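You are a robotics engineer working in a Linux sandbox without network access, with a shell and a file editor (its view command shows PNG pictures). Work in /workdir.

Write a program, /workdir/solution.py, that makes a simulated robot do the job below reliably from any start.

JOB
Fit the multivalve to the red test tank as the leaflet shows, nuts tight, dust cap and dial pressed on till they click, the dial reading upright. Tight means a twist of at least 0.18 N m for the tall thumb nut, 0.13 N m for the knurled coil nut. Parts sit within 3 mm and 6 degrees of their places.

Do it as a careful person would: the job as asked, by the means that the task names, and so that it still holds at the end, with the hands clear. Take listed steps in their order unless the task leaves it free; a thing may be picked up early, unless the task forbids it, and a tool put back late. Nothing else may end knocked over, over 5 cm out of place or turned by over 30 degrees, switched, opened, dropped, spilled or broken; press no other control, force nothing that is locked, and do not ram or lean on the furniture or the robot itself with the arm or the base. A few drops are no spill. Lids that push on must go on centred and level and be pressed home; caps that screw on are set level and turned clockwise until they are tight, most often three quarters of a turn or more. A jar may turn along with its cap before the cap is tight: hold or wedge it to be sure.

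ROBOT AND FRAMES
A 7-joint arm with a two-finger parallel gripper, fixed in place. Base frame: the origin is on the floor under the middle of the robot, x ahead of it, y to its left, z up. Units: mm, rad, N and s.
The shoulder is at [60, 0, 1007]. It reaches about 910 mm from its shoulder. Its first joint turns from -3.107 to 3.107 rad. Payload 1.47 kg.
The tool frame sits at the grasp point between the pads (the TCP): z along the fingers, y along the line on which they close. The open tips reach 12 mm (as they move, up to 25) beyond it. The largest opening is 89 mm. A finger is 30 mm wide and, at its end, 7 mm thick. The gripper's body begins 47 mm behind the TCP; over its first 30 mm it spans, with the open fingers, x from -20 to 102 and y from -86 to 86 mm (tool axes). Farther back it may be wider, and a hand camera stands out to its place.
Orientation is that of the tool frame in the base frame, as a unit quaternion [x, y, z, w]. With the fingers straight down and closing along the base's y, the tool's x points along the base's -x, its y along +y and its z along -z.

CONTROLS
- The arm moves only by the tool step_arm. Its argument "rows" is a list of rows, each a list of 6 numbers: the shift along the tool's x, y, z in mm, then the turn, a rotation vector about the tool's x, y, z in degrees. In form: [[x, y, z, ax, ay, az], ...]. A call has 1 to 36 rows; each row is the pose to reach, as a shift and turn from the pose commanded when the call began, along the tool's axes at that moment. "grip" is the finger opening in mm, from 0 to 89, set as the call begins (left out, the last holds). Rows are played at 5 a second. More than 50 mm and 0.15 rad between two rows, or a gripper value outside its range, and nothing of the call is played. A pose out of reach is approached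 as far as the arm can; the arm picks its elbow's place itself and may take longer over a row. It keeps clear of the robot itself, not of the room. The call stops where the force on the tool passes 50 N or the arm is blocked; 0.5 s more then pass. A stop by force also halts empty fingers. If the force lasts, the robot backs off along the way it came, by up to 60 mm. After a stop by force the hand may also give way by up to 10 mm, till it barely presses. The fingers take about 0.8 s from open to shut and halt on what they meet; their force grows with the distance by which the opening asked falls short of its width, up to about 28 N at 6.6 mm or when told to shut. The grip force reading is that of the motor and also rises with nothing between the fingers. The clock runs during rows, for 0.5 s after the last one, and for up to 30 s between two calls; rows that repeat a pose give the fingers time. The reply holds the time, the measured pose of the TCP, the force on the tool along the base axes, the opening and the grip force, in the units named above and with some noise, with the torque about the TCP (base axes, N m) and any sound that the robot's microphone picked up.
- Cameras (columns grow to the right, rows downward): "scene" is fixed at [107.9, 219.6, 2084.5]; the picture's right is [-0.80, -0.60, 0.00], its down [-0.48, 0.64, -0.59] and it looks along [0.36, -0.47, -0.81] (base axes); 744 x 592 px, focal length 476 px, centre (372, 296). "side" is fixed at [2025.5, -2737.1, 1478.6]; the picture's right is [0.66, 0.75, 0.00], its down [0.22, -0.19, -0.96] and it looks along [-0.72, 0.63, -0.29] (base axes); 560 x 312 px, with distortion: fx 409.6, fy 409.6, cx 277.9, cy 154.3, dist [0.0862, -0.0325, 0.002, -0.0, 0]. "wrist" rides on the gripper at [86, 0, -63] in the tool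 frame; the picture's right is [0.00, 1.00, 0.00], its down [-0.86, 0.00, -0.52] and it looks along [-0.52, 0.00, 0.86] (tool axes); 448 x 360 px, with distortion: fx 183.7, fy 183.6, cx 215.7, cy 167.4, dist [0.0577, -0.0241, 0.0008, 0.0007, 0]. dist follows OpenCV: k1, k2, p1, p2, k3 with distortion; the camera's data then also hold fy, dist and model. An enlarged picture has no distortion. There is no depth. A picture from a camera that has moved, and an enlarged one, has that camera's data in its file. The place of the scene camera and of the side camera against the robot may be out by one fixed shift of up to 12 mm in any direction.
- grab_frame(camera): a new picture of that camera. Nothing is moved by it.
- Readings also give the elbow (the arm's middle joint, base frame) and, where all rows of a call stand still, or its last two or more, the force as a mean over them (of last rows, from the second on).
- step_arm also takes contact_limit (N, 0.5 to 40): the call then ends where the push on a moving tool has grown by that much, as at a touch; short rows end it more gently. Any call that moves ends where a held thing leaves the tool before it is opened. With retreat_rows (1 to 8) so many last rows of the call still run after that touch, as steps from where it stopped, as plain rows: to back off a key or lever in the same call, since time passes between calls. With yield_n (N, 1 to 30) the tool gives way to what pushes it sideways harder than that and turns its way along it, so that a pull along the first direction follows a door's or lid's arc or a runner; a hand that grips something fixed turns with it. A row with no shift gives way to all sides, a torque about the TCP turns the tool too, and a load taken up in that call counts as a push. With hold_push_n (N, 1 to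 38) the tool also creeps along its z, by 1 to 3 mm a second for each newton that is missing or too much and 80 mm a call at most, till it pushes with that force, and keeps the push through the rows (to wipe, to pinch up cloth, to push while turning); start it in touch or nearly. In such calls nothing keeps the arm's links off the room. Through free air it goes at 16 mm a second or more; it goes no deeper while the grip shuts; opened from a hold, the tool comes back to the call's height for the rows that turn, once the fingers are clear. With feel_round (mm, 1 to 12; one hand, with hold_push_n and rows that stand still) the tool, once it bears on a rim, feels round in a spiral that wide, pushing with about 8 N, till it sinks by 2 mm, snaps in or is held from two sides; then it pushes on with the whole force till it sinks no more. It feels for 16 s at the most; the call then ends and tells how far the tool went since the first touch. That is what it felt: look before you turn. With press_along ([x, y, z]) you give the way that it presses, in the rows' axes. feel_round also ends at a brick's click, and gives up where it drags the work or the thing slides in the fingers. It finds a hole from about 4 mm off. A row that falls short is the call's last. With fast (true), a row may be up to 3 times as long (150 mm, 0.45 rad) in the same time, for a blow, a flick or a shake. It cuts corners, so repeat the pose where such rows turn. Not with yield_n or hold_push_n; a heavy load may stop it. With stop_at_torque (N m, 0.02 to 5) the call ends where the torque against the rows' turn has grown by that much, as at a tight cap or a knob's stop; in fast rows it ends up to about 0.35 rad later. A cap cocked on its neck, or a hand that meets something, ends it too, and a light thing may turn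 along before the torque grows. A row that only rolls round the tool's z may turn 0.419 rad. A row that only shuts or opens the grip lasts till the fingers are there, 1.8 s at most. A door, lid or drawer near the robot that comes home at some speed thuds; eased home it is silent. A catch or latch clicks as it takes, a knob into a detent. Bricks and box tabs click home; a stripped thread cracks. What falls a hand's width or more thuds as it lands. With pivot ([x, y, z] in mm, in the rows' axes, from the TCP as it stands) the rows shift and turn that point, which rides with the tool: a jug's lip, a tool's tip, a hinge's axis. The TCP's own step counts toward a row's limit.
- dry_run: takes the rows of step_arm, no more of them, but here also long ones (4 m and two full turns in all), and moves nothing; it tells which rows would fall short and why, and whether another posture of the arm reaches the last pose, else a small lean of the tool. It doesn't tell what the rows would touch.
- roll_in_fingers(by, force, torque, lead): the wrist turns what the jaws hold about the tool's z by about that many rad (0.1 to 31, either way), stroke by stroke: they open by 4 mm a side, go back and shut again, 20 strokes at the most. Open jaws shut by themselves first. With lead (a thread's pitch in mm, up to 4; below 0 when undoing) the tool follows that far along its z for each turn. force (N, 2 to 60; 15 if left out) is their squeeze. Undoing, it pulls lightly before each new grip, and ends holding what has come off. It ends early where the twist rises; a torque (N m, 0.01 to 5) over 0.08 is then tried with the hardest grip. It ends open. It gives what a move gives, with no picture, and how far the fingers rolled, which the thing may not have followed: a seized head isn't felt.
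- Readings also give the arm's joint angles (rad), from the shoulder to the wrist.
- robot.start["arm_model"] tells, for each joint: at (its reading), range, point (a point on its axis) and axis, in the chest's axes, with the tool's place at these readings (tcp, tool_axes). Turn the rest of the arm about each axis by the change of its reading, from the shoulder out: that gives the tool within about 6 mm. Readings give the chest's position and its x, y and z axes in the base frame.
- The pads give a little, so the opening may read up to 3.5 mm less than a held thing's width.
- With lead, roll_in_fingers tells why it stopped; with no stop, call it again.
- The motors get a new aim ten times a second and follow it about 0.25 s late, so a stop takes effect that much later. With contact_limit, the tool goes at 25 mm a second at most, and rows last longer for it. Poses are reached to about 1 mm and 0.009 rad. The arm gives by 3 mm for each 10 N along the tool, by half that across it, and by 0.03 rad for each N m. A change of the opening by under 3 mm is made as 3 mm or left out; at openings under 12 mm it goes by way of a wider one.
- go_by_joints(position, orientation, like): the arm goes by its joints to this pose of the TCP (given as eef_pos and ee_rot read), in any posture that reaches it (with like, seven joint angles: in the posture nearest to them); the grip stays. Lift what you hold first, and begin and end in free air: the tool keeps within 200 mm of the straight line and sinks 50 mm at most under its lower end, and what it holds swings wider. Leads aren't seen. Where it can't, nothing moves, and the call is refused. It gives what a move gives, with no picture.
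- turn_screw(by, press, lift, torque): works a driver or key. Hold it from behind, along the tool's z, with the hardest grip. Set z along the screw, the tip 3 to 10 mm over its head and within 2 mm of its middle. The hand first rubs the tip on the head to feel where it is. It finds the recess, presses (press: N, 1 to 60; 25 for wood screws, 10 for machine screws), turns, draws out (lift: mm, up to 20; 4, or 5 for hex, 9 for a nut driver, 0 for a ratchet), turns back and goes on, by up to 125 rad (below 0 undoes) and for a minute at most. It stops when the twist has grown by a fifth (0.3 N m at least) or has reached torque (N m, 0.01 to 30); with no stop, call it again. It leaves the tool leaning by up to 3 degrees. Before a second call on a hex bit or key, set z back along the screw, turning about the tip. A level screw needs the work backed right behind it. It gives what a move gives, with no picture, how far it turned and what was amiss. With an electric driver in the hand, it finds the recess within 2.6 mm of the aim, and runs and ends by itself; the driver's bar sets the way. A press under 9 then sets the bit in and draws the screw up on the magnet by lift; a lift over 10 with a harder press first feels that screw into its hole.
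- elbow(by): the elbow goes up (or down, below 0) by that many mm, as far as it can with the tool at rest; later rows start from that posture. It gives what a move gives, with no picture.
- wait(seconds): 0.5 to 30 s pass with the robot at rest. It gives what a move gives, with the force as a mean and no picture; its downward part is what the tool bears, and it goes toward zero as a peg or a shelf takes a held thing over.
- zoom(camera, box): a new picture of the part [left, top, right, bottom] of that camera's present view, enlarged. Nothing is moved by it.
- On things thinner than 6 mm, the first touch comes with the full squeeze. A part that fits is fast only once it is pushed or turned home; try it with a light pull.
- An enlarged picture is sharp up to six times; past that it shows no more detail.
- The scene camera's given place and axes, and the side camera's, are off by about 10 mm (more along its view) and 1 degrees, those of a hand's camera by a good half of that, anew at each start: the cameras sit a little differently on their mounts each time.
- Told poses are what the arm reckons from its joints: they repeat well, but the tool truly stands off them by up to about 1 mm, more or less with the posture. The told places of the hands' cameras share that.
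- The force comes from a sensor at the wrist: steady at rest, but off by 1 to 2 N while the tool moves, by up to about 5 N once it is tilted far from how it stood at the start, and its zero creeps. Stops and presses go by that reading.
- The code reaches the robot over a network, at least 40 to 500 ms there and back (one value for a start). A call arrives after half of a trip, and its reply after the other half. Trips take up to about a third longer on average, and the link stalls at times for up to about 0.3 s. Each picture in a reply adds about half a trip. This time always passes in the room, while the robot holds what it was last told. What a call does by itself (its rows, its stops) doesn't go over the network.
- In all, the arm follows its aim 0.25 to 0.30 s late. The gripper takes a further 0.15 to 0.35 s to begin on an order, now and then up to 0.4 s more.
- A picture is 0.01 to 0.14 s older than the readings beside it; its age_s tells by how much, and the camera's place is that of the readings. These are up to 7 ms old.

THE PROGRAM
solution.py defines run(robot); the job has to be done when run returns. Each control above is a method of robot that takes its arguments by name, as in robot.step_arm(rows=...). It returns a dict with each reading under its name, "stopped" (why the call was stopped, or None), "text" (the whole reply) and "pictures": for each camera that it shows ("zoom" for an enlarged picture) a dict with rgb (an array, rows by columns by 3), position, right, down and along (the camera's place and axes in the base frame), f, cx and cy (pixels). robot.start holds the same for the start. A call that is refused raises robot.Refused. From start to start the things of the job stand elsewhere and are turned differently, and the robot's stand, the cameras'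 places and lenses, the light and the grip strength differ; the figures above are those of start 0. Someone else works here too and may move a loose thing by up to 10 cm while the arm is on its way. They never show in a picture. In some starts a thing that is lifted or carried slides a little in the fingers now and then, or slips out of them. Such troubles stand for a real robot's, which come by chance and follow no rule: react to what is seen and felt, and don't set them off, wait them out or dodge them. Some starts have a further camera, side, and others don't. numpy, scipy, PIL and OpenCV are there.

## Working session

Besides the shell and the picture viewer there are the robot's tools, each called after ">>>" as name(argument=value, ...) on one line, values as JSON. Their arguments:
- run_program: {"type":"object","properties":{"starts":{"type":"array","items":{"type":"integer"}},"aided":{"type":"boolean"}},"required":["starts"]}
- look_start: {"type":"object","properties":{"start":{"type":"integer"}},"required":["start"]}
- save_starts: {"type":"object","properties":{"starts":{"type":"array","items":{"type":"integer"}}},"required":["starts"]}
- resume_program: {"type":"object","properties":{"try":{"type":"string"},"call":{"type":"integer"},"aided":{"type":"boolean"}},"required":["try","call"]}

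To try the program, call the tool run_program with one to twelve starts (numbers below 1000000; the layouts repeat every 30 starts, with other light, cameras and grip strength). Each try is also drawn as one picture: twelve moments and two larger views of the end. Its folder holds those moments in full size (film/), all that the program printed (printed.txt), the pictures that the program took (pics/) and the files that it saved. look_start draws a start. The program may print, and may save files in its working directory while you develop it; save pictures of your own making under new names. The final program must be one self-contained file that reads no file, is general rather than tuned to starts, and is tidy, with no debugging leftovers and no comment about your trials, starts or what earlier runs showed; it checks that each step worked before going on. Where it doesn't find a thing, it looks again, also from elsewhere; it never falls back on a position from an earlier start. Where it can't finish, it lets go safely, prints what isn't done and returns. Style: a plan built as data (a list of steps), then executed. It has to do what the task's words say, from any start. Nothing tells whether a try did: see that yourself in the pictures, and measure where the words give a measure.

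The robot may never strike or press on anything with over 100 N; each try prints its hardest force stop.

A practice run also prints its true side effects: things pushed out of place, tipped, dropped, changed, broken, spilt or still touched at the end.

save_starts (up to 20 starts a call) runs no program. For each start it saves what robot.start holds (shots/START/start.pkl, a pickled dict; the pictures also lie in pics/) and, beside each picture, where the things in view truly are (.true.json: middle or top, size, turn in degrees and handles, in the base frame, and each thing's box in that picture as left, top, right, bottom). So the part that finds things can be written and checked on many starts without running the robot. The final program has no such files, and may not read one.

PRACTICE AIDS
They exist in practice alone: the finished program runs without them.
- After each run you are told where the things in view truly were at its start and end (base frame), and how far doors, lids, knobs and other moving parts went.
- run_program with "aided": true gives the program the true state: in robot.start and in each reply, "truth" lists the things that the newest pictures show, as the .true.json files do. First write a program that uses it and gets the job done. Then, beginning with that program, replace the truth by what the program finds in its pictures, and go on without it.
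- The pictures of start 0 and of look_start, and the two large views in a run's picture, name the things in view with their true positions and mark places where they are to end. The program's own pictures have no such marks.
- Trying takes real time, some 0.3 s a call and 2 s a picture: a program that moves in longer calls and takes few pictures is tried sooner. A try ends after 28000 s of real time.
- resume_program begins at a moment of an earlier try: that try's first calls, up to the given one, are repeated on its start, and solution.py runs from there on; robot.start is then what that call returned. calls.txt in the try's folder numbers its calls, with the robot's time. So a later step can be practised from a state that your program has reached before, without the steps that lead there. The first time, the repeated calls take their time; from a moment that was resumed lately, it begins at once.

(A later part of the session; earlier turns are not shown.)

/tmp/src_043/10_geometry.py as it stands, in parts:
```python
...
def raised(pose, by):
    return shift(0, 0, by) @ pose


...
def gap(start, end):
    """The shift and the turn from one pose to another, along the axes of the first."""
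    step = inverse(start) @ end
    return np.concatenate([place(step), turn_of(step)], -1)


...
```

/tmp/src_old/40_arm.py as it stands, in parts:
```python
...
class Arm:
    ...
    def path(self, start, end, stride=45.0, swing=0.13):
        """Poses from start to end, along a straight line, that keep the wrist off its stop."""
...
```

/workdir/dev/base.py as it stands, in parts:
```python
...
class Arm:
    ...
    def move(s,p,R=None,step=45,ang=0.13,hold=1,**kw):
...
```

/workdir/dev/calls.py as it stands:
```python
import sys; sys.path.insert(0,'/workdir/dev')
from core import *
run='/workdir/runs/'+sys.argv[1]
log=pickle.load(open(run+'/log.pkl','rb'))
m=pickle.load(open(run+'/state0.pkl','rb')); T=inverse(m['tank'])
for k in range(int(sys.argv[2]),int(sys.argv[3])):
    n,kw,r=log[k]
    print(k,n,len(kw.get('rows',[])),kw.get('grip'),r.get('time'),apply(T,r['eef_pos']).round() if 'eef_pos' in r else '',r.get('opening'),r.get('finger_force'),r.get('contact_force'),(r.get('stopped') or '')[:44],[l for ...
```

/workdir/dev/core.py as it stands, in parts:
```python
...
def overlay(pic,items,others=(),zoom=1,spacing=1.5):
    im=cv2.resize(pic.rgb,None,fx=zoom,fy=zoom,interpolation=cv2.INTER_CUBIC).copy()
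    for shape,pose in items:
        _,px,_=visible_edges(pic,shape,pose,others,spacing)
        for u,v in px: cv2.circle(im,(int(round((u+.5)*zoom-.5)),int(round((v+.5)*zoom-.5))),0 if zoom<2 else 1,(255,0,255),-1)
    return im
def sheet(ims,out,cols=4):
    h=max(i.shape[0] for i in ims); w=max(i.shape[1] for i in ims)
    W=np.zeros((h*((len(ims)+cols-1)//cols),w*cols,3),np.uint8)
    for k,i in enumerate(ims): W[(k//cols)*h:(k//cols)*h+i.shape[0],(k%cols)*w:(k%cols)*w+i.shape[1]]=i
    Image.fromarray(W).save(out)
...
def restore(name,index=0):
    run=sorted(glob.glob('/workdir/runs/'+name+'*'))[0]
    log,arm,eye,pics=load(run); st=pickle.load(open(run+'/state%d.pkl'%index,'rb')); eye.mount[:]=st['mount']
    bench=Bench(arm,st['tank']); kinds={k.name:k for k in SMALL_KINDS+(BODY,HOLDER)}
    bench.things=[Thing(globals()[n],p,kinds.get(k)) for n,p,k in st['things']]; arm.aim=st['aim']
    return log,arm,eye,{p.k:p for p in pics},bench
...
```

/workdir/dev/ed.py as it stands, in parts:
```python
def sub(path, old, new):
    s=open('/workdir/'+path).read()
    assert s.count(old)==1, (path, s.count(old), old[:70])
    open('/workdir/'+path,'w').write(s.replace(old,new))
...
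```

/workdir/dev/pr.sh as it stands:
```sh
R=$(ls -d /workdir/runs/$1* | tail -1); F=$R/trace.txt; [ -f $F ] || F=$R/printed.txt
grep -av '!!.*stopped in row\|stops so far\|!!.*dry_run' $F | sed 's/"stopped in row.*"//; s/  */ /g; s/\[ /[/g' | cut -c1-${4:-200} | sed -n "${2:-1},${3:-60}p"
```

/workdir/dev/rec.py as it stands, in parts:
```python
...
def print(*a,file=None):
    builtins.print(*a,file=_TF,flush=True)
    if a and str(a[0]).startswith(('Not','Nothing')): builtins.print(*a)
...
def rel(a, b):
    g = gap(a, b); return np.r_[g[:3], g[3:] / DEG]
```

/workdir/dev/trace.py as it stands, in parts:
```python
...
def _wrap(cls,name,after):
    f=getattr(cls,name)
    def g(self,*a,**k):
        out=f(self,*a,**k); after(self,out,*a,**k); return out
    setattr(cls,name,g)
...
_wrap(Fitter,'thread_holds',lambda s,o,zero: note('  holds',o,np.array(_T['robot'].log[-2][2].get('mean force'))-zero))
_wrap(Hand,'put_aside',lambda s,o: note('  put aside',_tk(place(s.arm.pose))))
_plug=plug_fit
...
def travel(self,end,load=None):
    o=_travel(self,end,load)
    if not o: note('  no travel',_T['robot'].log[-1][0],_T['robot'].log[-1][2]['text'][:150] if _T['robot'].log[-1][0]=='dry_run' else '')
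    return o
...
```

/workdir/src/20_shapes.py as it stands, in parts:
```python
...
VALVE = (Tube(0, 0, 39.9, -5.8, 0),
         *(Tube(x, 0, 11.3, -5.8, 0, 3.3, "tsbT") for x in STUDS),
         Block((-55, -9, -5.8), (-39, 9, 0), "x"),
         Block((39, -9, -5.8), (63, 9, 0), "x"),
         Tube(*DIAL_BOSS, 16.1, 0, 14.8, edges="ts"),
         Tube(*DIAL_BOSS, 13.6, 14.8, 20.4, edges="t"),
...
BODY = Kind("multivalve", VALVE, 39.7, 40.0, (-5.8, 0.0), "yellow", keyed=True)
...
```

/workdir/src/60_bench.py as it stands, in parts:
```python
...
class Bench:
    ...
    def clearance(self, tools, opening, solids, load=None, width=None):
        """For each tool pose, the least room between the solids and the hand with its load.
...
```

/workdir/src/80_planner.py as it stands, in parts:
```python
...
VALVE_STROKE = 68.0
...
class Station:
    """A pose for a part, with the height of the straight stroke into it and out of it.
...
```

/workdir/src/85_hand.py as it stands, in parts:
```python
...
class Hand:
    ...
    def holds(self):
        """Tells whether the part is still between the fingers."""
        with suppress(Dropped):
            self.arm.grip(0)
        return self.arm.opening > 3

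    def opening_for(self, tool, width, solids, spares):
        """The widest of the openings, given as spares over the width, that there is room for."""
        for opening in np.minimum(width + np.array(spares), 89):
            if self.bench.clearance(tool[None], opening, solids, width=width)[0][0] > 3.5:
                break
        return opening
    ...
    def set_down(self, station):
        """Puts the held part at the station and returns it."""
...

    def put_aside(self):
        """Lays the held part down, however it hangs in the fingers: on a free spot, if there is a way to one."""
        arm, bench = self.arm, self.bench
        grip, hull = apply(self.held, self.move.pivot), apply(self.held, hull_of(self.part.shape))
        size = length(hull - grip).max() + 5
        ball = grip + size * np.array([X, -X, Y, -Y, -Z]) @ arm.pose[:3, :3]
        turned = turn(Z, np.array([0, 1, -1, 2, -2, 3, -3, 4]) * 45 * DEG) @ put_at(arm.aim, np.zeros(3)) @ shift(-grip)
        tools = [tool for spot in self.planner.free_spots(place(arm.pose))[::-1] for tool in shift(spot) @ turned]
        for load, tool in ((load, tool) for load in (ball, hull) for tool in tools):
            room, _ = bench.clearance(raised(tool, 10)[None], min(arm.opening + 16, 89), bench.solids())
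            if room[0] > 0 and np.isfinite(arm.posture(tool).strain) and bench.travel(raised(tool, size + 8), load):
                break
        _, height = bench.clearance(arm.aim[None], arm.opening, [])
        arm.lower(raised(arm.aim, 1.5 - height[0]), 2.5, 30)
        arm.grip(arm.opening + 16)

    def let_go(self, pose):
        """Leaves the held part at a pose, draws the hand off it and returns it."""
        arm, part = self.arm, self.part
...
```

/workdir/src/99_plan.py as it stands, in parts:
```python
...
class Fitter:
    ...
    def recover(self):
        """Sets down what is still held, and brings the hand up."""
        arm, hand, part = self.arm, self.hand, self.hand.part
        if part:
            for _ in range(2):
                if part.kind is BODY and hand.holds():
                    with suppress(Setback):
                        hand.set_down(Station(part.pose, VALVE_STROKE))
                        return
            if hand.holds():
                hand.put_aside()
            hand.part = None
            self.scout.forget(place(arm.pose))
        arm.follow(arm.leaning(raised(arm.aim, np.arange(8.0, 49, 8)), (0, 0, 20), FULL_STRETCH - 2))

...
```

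View /tmp/a.png

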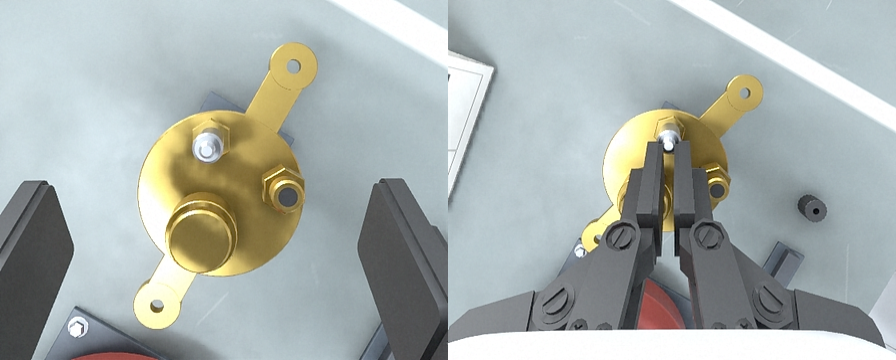

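```bash
cd /workdir && cat > /tmp/e.py <<'E'
import sys; sys.path.insert(0,'/workdir/dev')
from ed import *
sub('src/85_hand.py','''        return self.arm.opening > 3

''','''        return self.arm.opening > 3

    def holds_as_taken(self):
        """Tells whether the fingers still have the part by the place where they took it."""
        return self.holds() and abs(self.arm.opening - self.move.width) < 5

''')
sub('src/85_hand.py','''    def put_aside(self):
        """Lays the held part down, however it hangs in the fingers: on a free spot, if there is a way to one."""
''','''    def take_aside(self):
        """Brings the held part, however it hangs in the fingers, over a free spot, if there is a way to one."""
''')
sub('src/85_hand.py','''bench.travel(raised(tool, size + 8), load):
                break
        _, height = bench.clearance(arm.aim[None], arm.opening, [])
''','''bench.travel(raised(tool, size + 8), load):
                return

    def lay_down(self):
        """Lowers the hand until what it holds meets something, and opens it."""
        arm = self.arm
        _, height = self.bench.clearance(arm.aim[None], arm.opening, [])
''')
sub('src/99_plan.py','''                if part.kind is BODY and hand.holds():
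                    with suppress(Setback):
                        hand.set_down(Station(part.pose, VALVE_STROKE))
                        return
            if hand.holds():
                hand.put_aside()
''','''                if part.kind is BODY and hand.holds_as_taken():
                    with suppress(Setback):
                        hand.set_down(Station(part.pose, VALVE_STROKE))
                        return
            # A valve that has slipped and is only caught by one of its fittings must not be carried on.
            if hand.holds_as_taken() if part.kind is BODY else hand.holds():
                hand.take_aside()
            if hand.holds():
                hand.lay_down()
''')
sub('dev/trace.py',"_wrap(Hand,'put_aside',","_wrap(Hand,'lay_down',")
E
python3 /tmp/e.py; sh dev/pr.sh 045_start207 1 400 170 | sed -n '/first thumb nut tight real/,/Done: first/p' | tail -42
```

```text
[144 t275] in hand [-0.6 1.02 -0.61] [-0.15 -0.58 -0. ] q0.66 TRUE-EST [0.9 -0.7 0.6] tilt 2/2
[144 t275] base q0.26 n284 [-0.45 0.11 -0.13 -0. -0.03 -0.15]
[149 t281] trim [0.35 0.23 -1.1 -0.21 0.18 -0.1 ]
[150 t283] lower True left [0.11 -0.45 14.06] dF [0.5 0.8 -6.5]
[153 t287] holds True [0.37 0.64 -7.62]
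[155 t291] let go [-62, 3]
[156 t291] base q0.25 n250 [-0.24 0.23 0.03 0. 0.02 0.06]
[156 t291] fault q0.62 n271 [-1.7 -3.9 4.5 -1.3 1.3 -0. ] TRUE-EST [1.6 1.8 2.6] tilt 7/4
[158 t293] visit [-63, 2] 170 True
[159 t293] base q0.49 n255 [-0.05 -1.28 0.06 -0.01 0.01 0.14]
[159 t293] fault q0.68 n244 [-2.7 -2.4 2.5 -2.1 0.8 0. ] TRUE-EST [2.2 0.7 4.5] tilt 7/4
[161 t296] visit [-63, 2] 170 True
[162 t296] base q0.29 n305 [-0.06 0.08 0.01 -0.02 -0. 0.43]
[162 t296] fault q0.52 n268 [3. 1.8 3.9 2.4 1.6 -0. ] TRUE-EST [-5. 2.1 3.4] tilt 7/3
[164 t301] visit [-63, 2] 170 True
[165 t301] base q0.20 n223 [-0.14 -0.34 -0.05 0.01 -0. 0.01]
[165 t301] fault q0.58 n267 [0. 1.5 4.5 -1.1 1.5 -0. ] TRUE-EST [-3.5 -0.6 2.8] tilt 7/4
[170 t305] reach_round q0.49 n274 [-4.3 -2.2 -0.1 -0.4 0.2 -0. ] TRUE-EST [2.7 -1.3 4.6] tilt 7/2
[172 t308] lower False left [0.19 -0.31 -0.27] dF [0.2 0.2 0.2]
[173 t310] trim [0.28 0.07 0.17 -0.24 -0.12 0.02]
 !! 174 roll_in_fingers ['fingers rolled: 17.802', 'strokes: 7']
[174 t374] call roll_in_fingers {'by': 20.0} [650.9 48. 879.9] [-0.2 -0.63 -0.4 ]
 !! 175 roll_in_fingers ['fingers rolled: 15.882', 'strokes: 6']
[175 t438] call roll_in_fingers {'by': 20.0} [651.3 47.1 883.9] [0.25 -0.82 -0.33]
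 !! 176 roll_in_fingers ['fingers rolled: 15.708', 'strokes: 6']
[176 t500] call roll_in_fingers {'by': 20.0} [651. 46.6 886.3] [0.28 -0.96 -0.84]
 !! 177 roll_in_fingers ['fingers rolled: 15.708', 'strokes: 6']
[177 t568] call roll_in_fingers {'by': 20.0} [650.1 44.1 881.8] [0.14 -0.97 -0.94]
Setback: the thumb nut is not tight.
[180 t572] base q0.50 n318 [0.48 -1.4 -0.18 0. -0.01 0.04]
[180 t572] fault q0.74 n251 [-0.2 -0.5 -2.7 0.6 0.7 -0. ] TRUE-EST [-1.4 0.2 2.1] tilt 0/2
[185 t578] reach_round q0.63 n270 [1.7 -3.7 -0.1 0.5 0.2 -0. ] TRUE-EST [-1.1 2.2 -3.4] tilt 0/1
[187 t582] lower False left [0.64 -0.02 0.12] dF [0.3 0.1 0.1]
[190 t585] trim [0.03 -0.04 -0.02 0.16 -0.26 -0.03]
 !! 191 roll_in_fingers ['fingers rolled: 17.453', 'strokes: 7']
[191 t650] call roll_in_fingers {'by': 20.0} [649.8 43.7 873.8] [0.04 -1.27 -0.92]
 !! 192 roll_in_fingers ['fingers rolled: 5.411', 'strokes: 6', 'stopped: the twist at the wrist rose to the torque asked for']
[192 t698] call roll_in_fingers {'by': 20.0} the twist at the wrist rose to the torque asked for [649.3 43.9 873.7] [-0.04 -0.93 -0.8 ]
[195 t702] twist 0.3467334448912311
[197 t704] base q0.54 n206 [0.84 -1.42 -0.09 0.01 0. 0.12]
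[197 t704] fault q0.78 n245 [-1.4 -1.2 -2.2 0.9 -0.3 -0. ] TRUE-EST [0.1 -0. 0.1] tilt 0/1
Done: first thumb nut tight.
```

```bash
cd /workdir && sh dev/pr.sh 045_start207 1 400 170 | grep -a "base q\|=====\|fault" | cut -c1-130 | head -50; cat > /tmp/q.py <<'E'
import sys; sys.path.insert(0,'/workdir/dev')
from core import *
log,arm,eye,pics,bench=restore('045_start207',2)
v=[t for t in bench.things if t.shape is VALVE][0]; print(rel(bench.tank,v.pose) if 'rel' in globals() else gap(bench.tank,v.pose))
sheet([overlay(pics[k],[(VALVE,v.pose)],zoom=1.5) for k in (144,156,159,197)],'/tmp/a.png',2)
E
python3 /tmp/q.py
```

```text
[30 t36] ===== seal ring round the collar real 138
[53 t104] base q0.86 n136 [-0.22 0.41 0.13 -0. 0.05 -0.06]
[62 t115] base q0.88 n185 [-0.08 0.23 0.35 -0.06 0.05 -0.01]
[62 t115] fault q0.85 n266 [0.4 0.5 0.2 -0.1 0.1 -0. ] TRUE-EST [-0.3 0.2 -1. ] tilt 0/0
[62 t115] ===== multivalve on the studs real 230
[81 t152] base q0.90 n47 [0.08 0.28 -0.05 -0. 0. 0.16]
[92 t186] base q0.51 n46 [0.19 1.24 -0.01 -0. 0. 0.02]
[92 t186] fault q0.49 n458 [0.5 0.8 2.3 -1.4 0.9 -1.3] 
[92 t186] ===== first thumb nut tight real 336
[144 t275] base q0.26 n284 [-0.45 0.11 -0.13 -0. -0.03 -0.15]
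[156 t291] base q0.25 n250 [-0.24 0.23 0.03 0. 0.02 0.06]
[156 t291] fault q0.62 n271 [-1.7 -3.9 4.5 -1.3 1.3 -0. ] TRUE-EST [1.6 1.8 2.6] tilt 7/4
[159 t293] base q0.49 n255 [-0.05 -1.28 0.06 -0.01 0.01 0.14]
[159 t293] fault q0.68 n244 [-2.7 -2.4 2.5 -2.1 0.8 0. ] TRUE-EST [2.2 0.7 4.5] tilt 7/4
[162 t296] base q0.29 n305 [-0.06 0.08 0.01 -0.02 -0. 0.43]
[162 t296] fault q0.52 n268 [3. 1.8 3.9 2.4 1.6 -0. ] TRUE-EST [-5. 2.1 3.4] tilt 7/3
[165 t301] base q0.20 n223 [-0.14 -0.34 -0.05 0.01 -0. 0.01]
[165 t301] fault q0.58 n267 [0. 1.5 4.5 -1.1 1.5 -0. ] TRUE-EST [-3.5 -0.6 2.8] tilt 7/4
[180 t572] base q0.50 n318 [0.48 -1.4 -0.18 0. -0.01 0.04]
[180 t572] fault q0.74 n251 [-0.2 -0.5 -2.7 0.6 0.7 -0. ] TRUE-EST [-1.4 0.2 2.1] tilt 0/2
[197 t704] base q0.54 n206 [0.84 -1.42 -0.09 0.01 0. 0.12]
[197 t704] fault q0.78 n245 [-1.4 -1.2 -2.2 0.9 -0.3 -0. ] TRUE-EST [0.1 -0. 0.1] tilt 0/1
[197 t704] ===== second thumb nut tight real 909
[230 t764] base q0.69 n282 [-0.6 -0.09 -0.13 0.02 0.04 0.4 ]
[241 t779] base q0.69 n271 [-0.52 -0.23 -0.12 0.05 0.1 0.49]
[241 t779] fault q0.72 n273 [-1.6 -1. 2.4 -0.2 0.2 0. ] TRUE-EST [1. 1.2 1. ] tilt 0/2
[256 t931] base q0.59 n210 [0.1 -0.66 0. 0.01 -0. -0.09]
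[256 t931] fault q0.74 n273 [-0.2 1.6 1.2 0.2 -0.9 -0. ] TRUE-EST [-1.1 1.4 -1.4] tilt 0/1
[256 t931] ===== dust cap clicked on real 1122
[277 t961] base q0.70 n210 [-0.1 -1.2 0.06 0.03 -0.01 0.09]
[283 t970] base q0.67 n230 [-0.08 -0.75 0.01 0.05 -0.01 -0.03]
[283 t970] fault q0.79 n130 [0. 0. -0.6 0.1 -0.7 0. ] TRUE-EST [-0.3 0.3 0.1] tilt 0/1
[299 t990] base q0.68 n265 [0.49 -1.02 0. 0.06 0.02 0.12]
[299 t990] fault q0.85 n106 [-1. 0.2 -1.5 0.6 0.9 -0. ] TRUE-EST [-0. 0.2 0.6] tilt 0/2
[299 t990] ===== dial clicked on upright real 1194
[318 t1022] base q0.62 n182 [-0.1 -1.13 0.23 0.03 -0. 0.27]
[327 t1033] base q0.59 n173 [-0.14 -0.77 -0.17 0. 0.03 0. ]
[327 t1033] fault q0.95 n187 [0.9 -1.8 0.1 1.6 -0.8 -0. ] TRUE-EST [-0.2 1.6 -0.5] tilt 0/0 yaw 1
[338 t1049] base q0.66 n273 [0.26 -0.64 0.03 0. 0.07 0.69]
[338 t1049] fault q0.98 n162 [0.3 -1.6 -0.4 1.4 -1.1 0. ] TRUE-EST [-0.2 1.3 -0.6] tilt 0/0 yaw 0
[338 t1049] ===== coil on its post real 1262
[360 t1083] base q0.66 n250 [-0.01 -0.75 -0.09 0. 0.03 0.46]
[373 t1103] base q0.65 n258 [0.1 -0.76 -0.1 0.01 0.05 0.45]
[373 t1103] fault q0.88 n282 [0. -0.6 1.4 0.9 -1.1 0.1] TRUE-EST [-0.7 0.8 -1.2] tilt 0/1 yaw 0
[373 t1103] ===== coil nut tight real 1336
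[408 t1165] base q0.71 n221 [0.16 -0.68 -0.05 0. 0.03 0.18]
[420 t1180] base q0.69 n240 [0.17 -0.87 -0.07 0.01 0.04 0.41]
[420 t1180] fault q0.80 n150 [-1.2 -1.8 3.1 0.5 -0.7 0. ] TRUE-EST [0.6 1.1 0.2] tilt 0/1
[437 t1330] base q0.64 n185 [-0.29 -0.34 0.01 0. -0.04 0.24]
[437 t1330] fault q0.83 n151 [-0.9 -0.9 0.2 1. -0.1 -0. ] TRUE-EST [-0.2 0.2 -0.2] tilt 0/1
[ 0.15  0.62 11.77 -0.02  0.02 -0.02]
```

View /tmp/a.png

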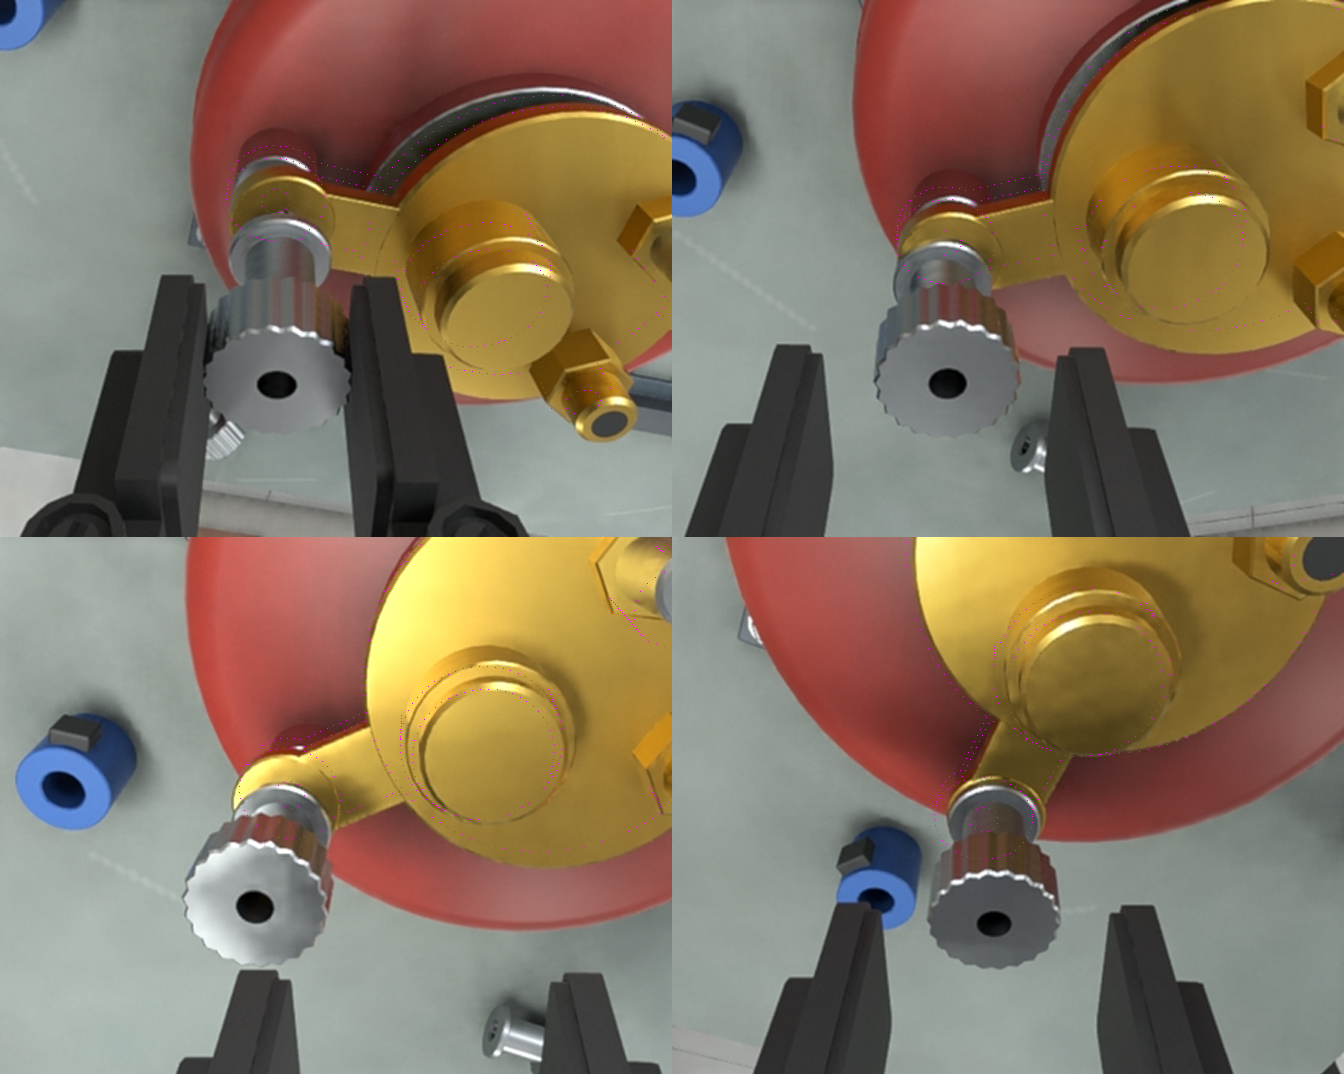

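```bash
cd /workdir && sh dev/pr.sh 045_start207 1 400 170 | sed -n '/multivalve on the studs real/,/Done: multi/p'; python3 dev/calls.py 045_start207 83 94 multivalve | cut -c1-200; echo; for f in runs/04[2-5]_*/trace.txt; do sed -n '/multivalve on the studs real/,/Done: multi/p' $f | grep -a "fault q" | tail -1 | sed "s#^#$(echo $f | cut -d/ -f2) #"; done | awk '{$2="";$3="";print}' | cut -c1-90 | sort -k3 | head -40
```

```text
[62 t115] ===== multivalve on the studs real 230
[65 t122] visit [215, 41] 230 True
[69 t122] take multivalve [214, 42] lean 30 w79 -> goal
[74 t136] reach_round q0.78 n463 [-0.2 -0.3 0. -0.1 0.3 -0. ] 
[76 t141] lower False left [0.06 -0.2 -0.46] dF [0.1 -0.2 0.2]
[78 t147] took 79.2
[81 t152] in hand [-0.45 0.54 0.22] [-0.07 0.29 0.26] q0.71 
[81 t152] base q0.90 n47 [0.08 0.28 -0.05 -0. 0. 0.16]
[86 t158] trim [0.37 -0.03 -0.32 0.1 -0.26 -0.01]
[87 t161] lower True left [0.04 0.28 17.63] dF [-0.6 0.4 0.2]
 !! 88 step_arm ['the tool went since the first touch: [0.1, 1.9, -2.3]']
[88 t180] call step_arm {'hold_push_n': 6, 'feel_round': 3} [699.9 0.5 831.7] [0.25 -0.46 -0.58]
[89 t182] call step_arm {'hold_push_n': 1} [699.2 0.7 831.8] [2.2 1.69 -3.79]
[91 t186] let go [4, 0]
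[92 t186] base q0.51 n46 [0.19 1.24 -0.01 -0. 0. 0.02]
[92 t186] fault q0.49 n458 [0.5 0.8 2.3 -1.4 0.9 -1.3] 
Done: multivalve on the studs.
83 step_arm 3 None 154.9 [ 5.  4. 81.] 79.2 28.1 [-0.1, -0.3, -6.0]  [] [([3.0, 1.0, 57.0], 1)]
84 step_arm 2 None 156.0 [ 5.  4. 82.] 79.2 28.4 [0.2, -0.4, -6.2]  [] [([4.0, 1.0, 58.0], 0)]
85 step_arm 2 None 157.1 [ 5.  4. 82.] 79.2 27.5 [-0.3, -0.4, -6.2]  [] [([3.0, -0.0, 58.0], 1)]
86 step_arm 2 None 158.2 [ 5.  4. 82.] 79.2 27.7 [-0.2, -0.5, -6.2]  [] [([4.0, 1.0, 58.0], 0)]
87 step_arm 20 None 161.3 [ 5.  4. 35.] 79.2 27.3 [-0.8, -0.1, -6.0] stopped in row 12: the force on the tool cha [] [([3.0, 1.0, 11.0], 1)]
88 step_arm 3 None 179.6 [ 4.  5. 22.] 78.9 27.9 [2.0, 1.7, 0.3]  [] [([8.0, 4.0, 19.0], 15)]
89 step_arm 5 None 181.5 [ 3.  5. 22.] 78.9 27.5 [2.4, 1.7, -5.3]  [] [([8.0, 3.0, 19.0], 15)]
90 step_arm 2 85.4 183.0 [ 5.  5. 24.] 84.8 0.1 [-0.1, -0.3, -0.4]  [] [([3.0, 1.0, 7.0], 7)]
91 step_arm 11 None 185.9 [ 4.  5. 89.] 85.2 0.2 [-0.2, -0.3, -0.3]  [] [([3.0, 1.0, 7.0], 7)]
92 zoom 0 None None  None None None  [] [([3.0, 1.0, 7.0], 7)]
93 step_arm 2 0.0 188.4 [ 4.  4. 88.] 0.0 21.3 [-0.3, -0.3, -0.2]  [] [([3.0, 1.0, 7.0], 7)]

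045_start207   fault q0.49 n458 [ 0.5 0.8 2.3 -1.4 0.9 -1.3]
045_start200   fault q0.62 n439 [-0.1 0.2 0.7 -0.1 0.2 -0. ]
042_start134   fault q0.65 n445 [ 0.3 -0. 0. 0.3 0.1 0.1]
043_start134   fault q0.65 n448 [ 0.6 -0.4 0.4 0.4 0.1 -0.2]
042_start133   fault q0.66 n450 [ 0.5 -0. 0.2 -0.1 -0.2 -0. ]
042_start120   fault q0.67 n434 [ 0.2 0.2 0.6 -0.8 0.4 0.3]
045_start201   fault q0.71 n448 [ 0.4 0.3 -0.2 0.2 0.6 0.1]
045_start203   fault q0.71 n450 [ 0.1 -0. 0.3 0.2 0.4 -0.2]
043_start130   fault q0.71 n450 [ 0.1 -0.2 0.4 -0.7 -0.2 -0.3]
042_start122   fault q0.72 n424 [ 0.3 -0.1 -0.2 -0.3 0.3 -0. ]
042_start130   fault q0.72 n449 [ 0.4 -0. 0.4 -0.5 -0.1 -0.2]
043_start152   fault q0.72 n449 [-0.4 -0. -0. 0.1 -0.4 -0. ]
045_start206   fault q0.72 n454 [ 0.7 0.9 -0.7 0.4 0.3 0.1]
042_start136   fault q0.72 n458 [-0.3 -0.5 -0.4 0.1 -0. 0.2]
045_start29   fault q0.72 n462 [ 0.1 -0.5 -1. -0.3 0.1 -0. ]
042_start138   fault q0.73 n446 [-1.2 -0.3 -0.2 0.1 -0. -0.3]
043_start138   fault q0.73 n447 [-0.7 -0.2 -0.3 0.2 -0.2 0.6]
045_start26   fault q0.73 n457 [ 0.6 0.7 -0.7 -0.4 0.4 -0.2]
042_start124   fault q0.73 n457 [-0.1 -0.6 -0.5 -0.5 0. -0.1]
043_start161   fault q0.73 n459 [-0.1 -0.9 -1. -0.4 0.3 -0.4]
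043_start150   fault q0.74 n450 [-0.1 -0.2 -0.6 -1. -0.9 0.2]
045_start209   fault q0.74 n459 [ 0.4 0.2 -0.9 -0.1 0.4 -0. ]
043_start151   fault q0.74 n461 [ 0.5 1. -0.9 -0.3 0.3 -0.3]
045_start204   fault q0.75 n445 [-0.1 0.8 0.6 -0.3 -0.3 -0.1]
043_start128   fault q0.75 n451 [ 0.1 -0.5 0.1 -1.3 -0. -0.1]
042_start123   fault q0.75 n456 [ 1.4 0.7 -0.4 0.1 0. 0. ]
045_start208   fault q0.75 n457 [ 0.2 0.4 0.5 -0. -0.3 -0.1]
043_start156   fault q0.75 n457 [ 0.5 -0.1 -0.6 -0.2 0.2 0. ]
043_start155   fault q0.76 n455 [ 0.4 -0. 0. -0.2 0.2 0.1]
045_start202   fault q0.76 n456 [ 0.2 -0. -0.7 -0. 0.1 -0.2]
042_start121   fault q0.76 n457 [ 0.2 0.4 -0.9 -0.1 -0.1 0.3]
043_start159   fault q0.76 n458 [ 0.2 0.1 -0.2 -0.3 0. -0. ]
043_start127   fault q0.78 n452 [ 0.2 -0.2 -0. -0.3 0.1 -0.1]
042_start127   fault q0.79 n447 [-0.7 0.2 -0.3 0.7 0.2 -0.2]
```

```bash
cd /workdir && wc -l src/*.py && cat src/99_plan.py
```

```text
   258 src/10_geometry.py
   126 src/20_shapes.py
   247 src/30_picture.py
   234 src/40_arm.py
   149 src/50_eye.py
   152 src/60_bench.py
   285 src/70_finding.py
   220 src/75_scout.py
   266 src/80_planner.py
   214 src/85_hand.py
   380 src/99_plan.py
  2531 total
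# ---------------------------------------------------------------- the plan

@dataclass(frozen=True)
class Step:
    """One step of the leaflet.

    seat is the part's place in the valve's frame. entry is the height over the seat at which the part
    first meets what it goes on, rest the height at which it stays until it is pressed or screwed home.
    A part that comes down to within play of its rest has gone on.
    """
    name: str
    kind: Kind
    seat: tuple
    entry: float
    rest: float
    play: float = 0.0
    click: bool = False
    twist: float = 0.0


PLAN = (
    Step("seal ring round the collar", SEAL, (0, 0, -VALVE_SEAT), entry=4.0, rest=3.0, play=10.0),
    Step("multivalve on the studs", BODY, (0, 0, 0), entry=54.0, rest=0.0, play=4.0),
    Step("first thumb nut tight", NUT, (STUDS[0], 0, 0), entry=7.0, rest=5.3, twist=0.18),
    Step("second thumb nut tight", NUT, (STUDS[1], 0, 0), entry=7.0, rest=5.3, twist=0.18),
    Step("dust cap clicked on", CAP, (*FILLER, 11.0), entry=9.5, rest=1.2, play=3.0, click=True),
    Step("dial clicked on upright", GAUGE, (*DIAL_BOSS, 14.8), entry=5.6, rest=1.2, play=2.2, click=True),
    Step("coil on its post", MAGNET, (*COIL_POST, 6.5), entry=33.5, rest=0.4, play=6.0),
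    Step("coil nut tight", KNOB, (*COIL_POST, 33.5), entry=6.5, rest=5.5, twist=0.13),
)


def station_of(step, seat):
    if step.twist:
        return Station(seat, step.entry + 3, final=True, threaded=True)
    return Station(raised(seat, step.rest), step.entry + 10 - step.rest, final=True)


class Fitter:
    """Carries out the steps of the plan and checks each of them."""

    def __init__(self, robot):
        self.arm = arm = Arm(robot)
        self.eye = eye = Eye(robot, arm)
        self.bench = bench = Bench(arm, find_tank(arm, eye))
        self.scout = Scout(arm, eye, bench, [step.kind for step in PLAN])
        self.planner = Planner(arm, bench)
        self.hand = Hand(arm, eye, bench, self.planner)
        self.base = bench.things[0]
        self.mounted = {}
        self.run_down = set()
        self.stray = None
        self.clearings = iter(range(7))
        self.mishaps = (*MISHAPS, robot.Refused)
        self.scout.overview()

    def valve_on(self, pose):
        """The valve's frame for a pose of the base, which is the tank until the valve is on."""
        return pose if self.base.shape is VALVE else raised(pose, VALVE_SEAT)

    def seat_of(self, step):
        return self.valve_on(self.base.pose) @ shift(step.seat)

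    def sight_seat(self, step, picture, part, pose):
        """The step's seat as the picture shows it, with the step's part at the given pose."""
        base = self.base
        others = self.bench.solids(base, part) + [(part.shape, pose)]
        fit = refine([picture], base.shape, base.pose, (1.5, 1.5, 0.7, 0.005, 0.005, 0.01), others, (2, 1.2, 0.8, 0.6))
        return self.valve_on(fit.pose if fit.quality > 0.3 else base.pose) @ shift(step.seat)

    def seat_picture(self, step, height):
        point = place(self.seat_of(step)) + Z * (height + step.kind.height) / 2
        return self.eye.close(point + 0.2 * (place(self.base.pose) - point), 100 if step.kind is BODY else 55)

    def take(self, part, goal, direct=True):
        """Takes the part in the best way there is; returns the station that the grasp is meant for."""
        for move in islice(self.planner.moves(part, goal, direct), 10):
            if self.hand.take(part, move):
                return move.station
        if any(self.hand.drag(part, move) for move in islice(self.planner.drags(part), 6)):
            raise Setback(f"the {part.kind.name} had to be pulled into the open")
        raise Setback(f"there is no way to take the {part.kind.name}")

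    def shut_in(self):
        """A step and its part, if the valve and its fittings would leave too little room to take that."""
        bench = self.bench
        for index, step in list(enumerate(PLAN))[2:]:
            fittings = [Thing(earlier.kind.shape, self.seat_of(earlier)) for earlier in PLAN[1:index]]
            for part in bench.parts([step.kind]):
                if length(part.middle - place(bench.tank)) < 180:
                    now = self.planner.costs_to_take(part).min()
                    bench.things += fittings
                    later = self.planner.costs_to_take(part).min()
                    del bench.things[-len(fittings):]
                    if later >= now + 3 and (np.isfinite(now) or any(self.planner.drags(part))):
                        return step, part
        return None, None

    def lay_out(self):
        """Finds all parts, and moves those away from the tank that would be shut in."""
        for _ in self.clearings:
            self.arm.grip(0)
            self.scout.search(lambda: not self.scout.missing())
            step, part = self.shut_in()
            if part is None:
                return
            if part := self.scout.inspect(part):
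                self.hand.set_down(self.take(part, station_of(step, self.seat_of(step)), direct=False))

    def fetch(self, step):
        """Gets the step's part into a grasp that can mount it, setting it down on the way if need be."""
        goal = station_of(step, self.seat_of(step))
        part, self.stray = self.stray or self.scout.find(step.kind), None
        for _ in range(5):
            # Which way up a small part lies on the tank is not sure, so it is first put on the bench.
            sure = step.kind in (SEAL, BODY) or part.middle[2] < self.bench.level + 40
            station = self.take(part, goal, direct=sure)
            if station is goal:
                return
            part = self.hand.set_down(station)
            if step.kind.keyed or not sure:
                part = self.scout.find(step.kind)
        raise Setback(f"the {step.kind.name} could not be brought into a good grasp")

    def line_up(self, step, spin, height):
        """Corrects the held part's place over its seat by eye; returns the seat."""
        arm, hand = self.arm, self.hand
        for _ in range(3):
            picture = self.seat_picture(step, height)
            if not hand.look(picture) or (step.twist and between(axis(hand.held), -Z) > 5 * DEG):
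                raise Setback(f"the {step.kind.name} has turned in the fingers")
            seat = self.sight_seat(step, picture, hand.part, hand.part_pose)
            tool = hand.tool_for(raised(seat @ spin, height))
            miss = gap(arm.pose, tool)
            arm.go([tool])
            if length(miss[:3]) < 3 and length(miss[3:]) < 3 * DEG:
                break
        return seat

    def thread_holds(self, zero):
        """Gives the held nut a first turn, then tries it with a light pull."""
        arm, nut = self.arm, self.hand.part_pose
        arm.step(swung(arm.aim, np.outer(np.linspace(0.1, 0.5, 5), -axis(nut)), place(nut)), loaded=True)
        arm.step([raised(arm.pose, 4)] * 3, loaded=True)
        pull = zero[2] - arm.force[2]
        arm.step([raised(arm.aim, -3.5)] * 2, loaded=True)
        return pull > 2.5

    def goes_on(self, step, seat):
        """Lowers the held part onto the seat, feeling round if need be; tells whether it has gone on."""
        arm, hand, zero = self.arm, self.hand, self.arm.force

        def above_rest():
            return (place(hand.part_pose) - place(seat))[2] - step.rest

        arm.lower(raised(arm.aim, step.rest - step.entry - 10), 3.0, 13)
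        if self.thread_holds(zero) if step.twist else above_rest() < step.play:
            return True
        sunk = hand.feel_in()
        if self.thread_holds(zero) if step.twist else above_rest() < step.play + 2 * sunk:
            return True
        # A part that cannot be lifted off again has caught on its seat.
        hover = raised(hand.part_pose, step.entry + 10 - step.rest - above_rest())
        arm.follow([hand.tool_for(hover)], 5, contact_limit=6)
        return above_rest() + step.rest < step.entry + 4

    def mount(self, step):
        """Puts the held part on its seat and lets it go."""
        arm, hand, part = self.arm, self.hand, self.hand.part
        station, hover = station_of(step, self.seat_of(step)), step.entry + 10
        arm.sounds.clear()
        for _ in range(3):
            spin = hand.carry(station, hover - (place(station.pose) - place(self.seat_of(step)))[2])
            seat = self.line_up(step, spin, hover)
            tool = hand.tool_for(raised(seat @ spin, step.entry + 3))
            arm.go([tool], stride=5)
            arm.trim(tool)
            with suppress(Dropped):
                if not self.goes_on(step, seat):
                    continue
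            part.kind, self.mounted[step] = None, part
            self.scout.wanted.remove(step.kind)
            hand.let_go(raised(self.seat_of(step), step.rest))
            return
        raise Setback(f"the {step.kind.name} does not go on")

    def fault(self, step, highest, spin):
        """Looks whether the step's part sits on its seat, or over it by up to a height, turned by at most spin.

        Returns None if it does, else the best fit of how it lies.
        """
        kind, part, best = step.kind, self.mounted[step], None
        # None is the view from where the hand stands; the turn of the coil shows better from close by.
        for side in (0.0, 2.1, -2.1, None) if kind is MAGNET else (None, 0.0, 2.1, -2.1):
            seat = self.seat_of(step)
            if side is not None and not self.scout.visit(place(seat) + 10 * Z, 60, 170, 30 * DEG, side, without=[part]):
                continue
            picture = self.seat_picture(step, highest)
            seat = self.sight_seat(step, picture, part, raised(seat, highest))
            fit = locate(picture, kind.shape, raised(seat, highest / 2), grid(0.75, 3, 3, 1.5 + highest / 2),
                         (2, 2, 1.5, 0.04, 0.04, 0.05 * (kind in (BODY, MAGNET))), self.bench.solids(part))
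            pose = dial_turned(picture, fit.pose, 180) if kind is GAUGE else fit.pose
            if kind is MAGNET:
                plug = plug_fit([picture], [pose], self.bench.solids(part))
                pose, fit.quality = plug.pose, fit.quality * (plug.evidence > 5)
            # The distance shows only through the part's size, which is known to a third of a mm.
            doubts = np.linspace(-0.33, 0.33, 23)
            offsets = gap(seat, shift(np.outer(doubts, place(pose) - picture.eye) / kind.radius) @ pose)
            misses = length(offsets[:, :3] - np.outer(np.clip(offsets[:, 2], 0, highest), Z))
            k = (misses + 2 * np.abs(doubts)).argmin()
            fit.pose = nudged(self.seat_of(step), offsets[k])
            straight = length(offsets[k, 3:5]) < 4 * DEG and abs(offsets[k, 5]) < spin
            if fit.quality > 0.45 and misses[k] < 2 + highest / 5 and straight:
                part.pose = fit.pose
                return None
            best = fit if best is None or fit.quality > best.quality else best
        return best

    def check(self, step, highest):
        """Makes sure that the step's part sits right; one that does not counts as loose again."""
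        fit = self.fault(step, highest, (5 if step.click and not highest else 3.2) * DEG)
        if fit is None:
            return
        part = self.mounted.pop(step)
        self.run_down.discard(step)
        self.scout.wanted.append(step.kind)
        part.kind, part.pose = step.kind, fit.pose
        if fit.quality > 0.45:
            self.stray = part
        else:
            self.bench.things.remove(part)
            self.scout.forget(part.middle)
        raise Setback(f"the {step.kind.name} does not sit right")

    def press(self, step):
        """Presses the part with the shut fingertips until it clicks."""
        arm, bench, part = self.arm, self.bench, self.mounted[step]
        top = shift(apply(part.pose, (0, 0, step.kind.height)))
        tools = arm.leaning(top @ pointing_down(circle(24)) @ shift(0, 0, -10 - tip_reach(0)), (0, 0, 34))
        costs = self.planner.rate(raised(tools, -10)[None], 0.0, Station(top, 10), bench.solids(part))[0]
        costs += 0.3 * length(gap(arm.aim, tools)[:, 3:])
        arm.grip(0)
        tool = next((tools[k] for k in np.argsort(costs)[:6] if np.isfinite(costs[k]) and bench.travel(tools[k])), None)
        if tool is None:
            raise Setback(f"there is no way to press the {step.kind.name}")
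        arm.trim(tool)
        zero = arm.force
        arm.lower(raised(arm.aim, -14), 3.0, 8)
        for _ in range(14):
            load = arm.force[2] - zero[2]
            if arm.heard("snap", "click") or load > 40:
                break
            arm.push(min(load + 11, 46), zero)
        arm.step([raised(arm.pose, 0.3)] * 2, loaded=True)
        arm.go(self.hand.way_out(raised(arm.aim, 5), part))
        if not arm.heard("snap", "click"):
            raise Setback(f"the {step.kind.name} did not click")

    def screw(self, step):
        """Runs the nut down its thread, then twists it until the wrist measures more than is asked."""
        arm, kind, part = self.arm, step.kind, self.mounted[step]
        grasps, station = grasps_of(kind), station_of(step, self.seat_of(step))
        tools = station.pose @ grasps.tools
        costs = grasps.costs + self.planner.rate(tools, grasps.widths, station, self.bench.solids(part), grasps.final)
        costs += 0.5 * length(gap(arm.aim, tools.reshape(-1, 4, 4))[:, 3:]).reshape(costs.shape)
        part.pose = raised(station.pose, 0.0 if step in self.run_down else step.rest)
        for k in np.argsort(costs, axis=None)[:8]:
            grasp = inverse(station.pose) @ self.planner.within_reach(tools.reshape(-1, 4, 4)[k][None], station)[0]
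            # The fingertips have to stay off what lies under the nut, or they would turn it along.
            grasp = raised(grasp, max(5 - apply(grasp, Z * tip_reach(2 * kind.radius))[2], 0))
            if np.isfinite(costs.flat[k]) and self.hand.reach_round(part, kind, grasp, 2 * kind.radius):
                break
        else:
            raise Setback(f"there is no way to turn the {kind.name}")
        arm.trim(part.pose @ grasp)
        twist = 0.0
        for _ in range(4):
            if arm.call("roll_in_fingers", by=20.0, force=15, torque=round(1.4 * step.twist, 3), lead=1.0):
                part.pose = station.pose
                self.run_down.add(step)
                twist = self.twist_home(1.2 * step.twist)
                if twist > 1.2 * step.twist:
                    break
        arm.go(self.hand.way_out(arm.aim, part), stride=12)
        if twist <= 1.2 * step.twist:
            raise Setback(f"the {kind.name} is not tight")

    def twist_home(self, wanted):
        """Turns the nut between the fingers in small steps up to a twist; returns the twist reached."""
        arm = self.arm
        opening, zero, twist = arm.opening, arm.torque, 0.0
        arm.step([arm.aim] * 2, grip=0.0, loaded=True)
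        for _ in range(6):
            if twist <= wanted:
                arm.step([arm.aim @ turn(Z * 0.03)] * 3, loaded=True)
                twist = (zero - arm.torque) @ axis(arm.pose)
        arm.step([arm.aim] * 2, grip=opening, loaded=True)
        return twist

    def carry_out(self, step):
        if step not in self.mounted:
            if step is PLAN[0]:
                self.lay_out()
            self.fetch(step)
            self.mount(step)
        if step.click or step.twist:
            self.check(step, step.rest)
        if step.click:
            self.press(step)
        if step.twist:
            self.screw(step)
        self.check(step, 0.0)
        if step.kind is BODY:
            self.base = self.mounted[step]

    def recover(self):
        """Sets down what is still held, and brings the hand up."""
        arm, hand, part = self.arm, self.hand, self.hand.part
        if part:
            for _ in range(2):
                if part.kind is BODY and hand.holds_as_taken():
                    with suppress(Setback):
                        hand.set_down(Station(part.pose, VALVE_STROKE))
                        return
            # A valve that has slipped and is only caught by one of its fittings must not be carried on.
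            if hand.holds_as_taken() if part.kind is BODY else hand.holds():
                hand.take_aside()
            if hand.holds():
                hand.lay_down()
            hand.part = None
            self.scout.forget(place(arm.pose))
        arm.follow(arm.leaning(raised(arm.aim, np.arange(8.0, 49, 8)), (0, 0, 20), FULL_STRETCH - 2))

    def attempt(self, step):
        """Carries out a step, trying anew after each setback; tells whether it is done."""
        failures = 0
        for tries in range(30):
            self.planner.variety = np.clip(failures - 2, 0, 4)
            try:
                if tries:
                    self.recover()
                self.carry_out(step)
                print(f"Done: {step.name}.")
                return True
            except self.mishaps as setback:
                print(f"Setback: {setback}.")
                failures += not isinstance(setback, Dropped)
                if isinstance(setback, Missing) or failures > 15:
                    break
        return False

    def review(self):
        """Looks once more at the fittings that later steps could have turned."""
        for step in PLAN[2:]:
            with suppress(*self.mishaps):
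                if step.kind.keyed and self.fault(step, 0.0, 5 * DEG):
                    print(f"Not done: the {step.kind.name} no longer sits right.")

    def stand_clear(self):
        """Lets go of what is held and takes the hand away from the work."""
        for _ in range(3):
            with suppress(*self.mishaps):
                self.recover()
                self.scout.visit(place(self.bench.tank), 100, 300)
                return


def run(robot):
    try:
        fitter = Fitter(robot)
    except (*MISHAPS, robot.Refused) as setback:
        print(f"Nothing is done: {setback}.")
        return
    for index, step in enumerate(PLAN):
        if not fitter.attempt(step):
            print("Not done:", ", ".join(step.name for step in PLAN[index:]))
            break
    else:
        fitter.review()
    fitter.stand_clear()
```

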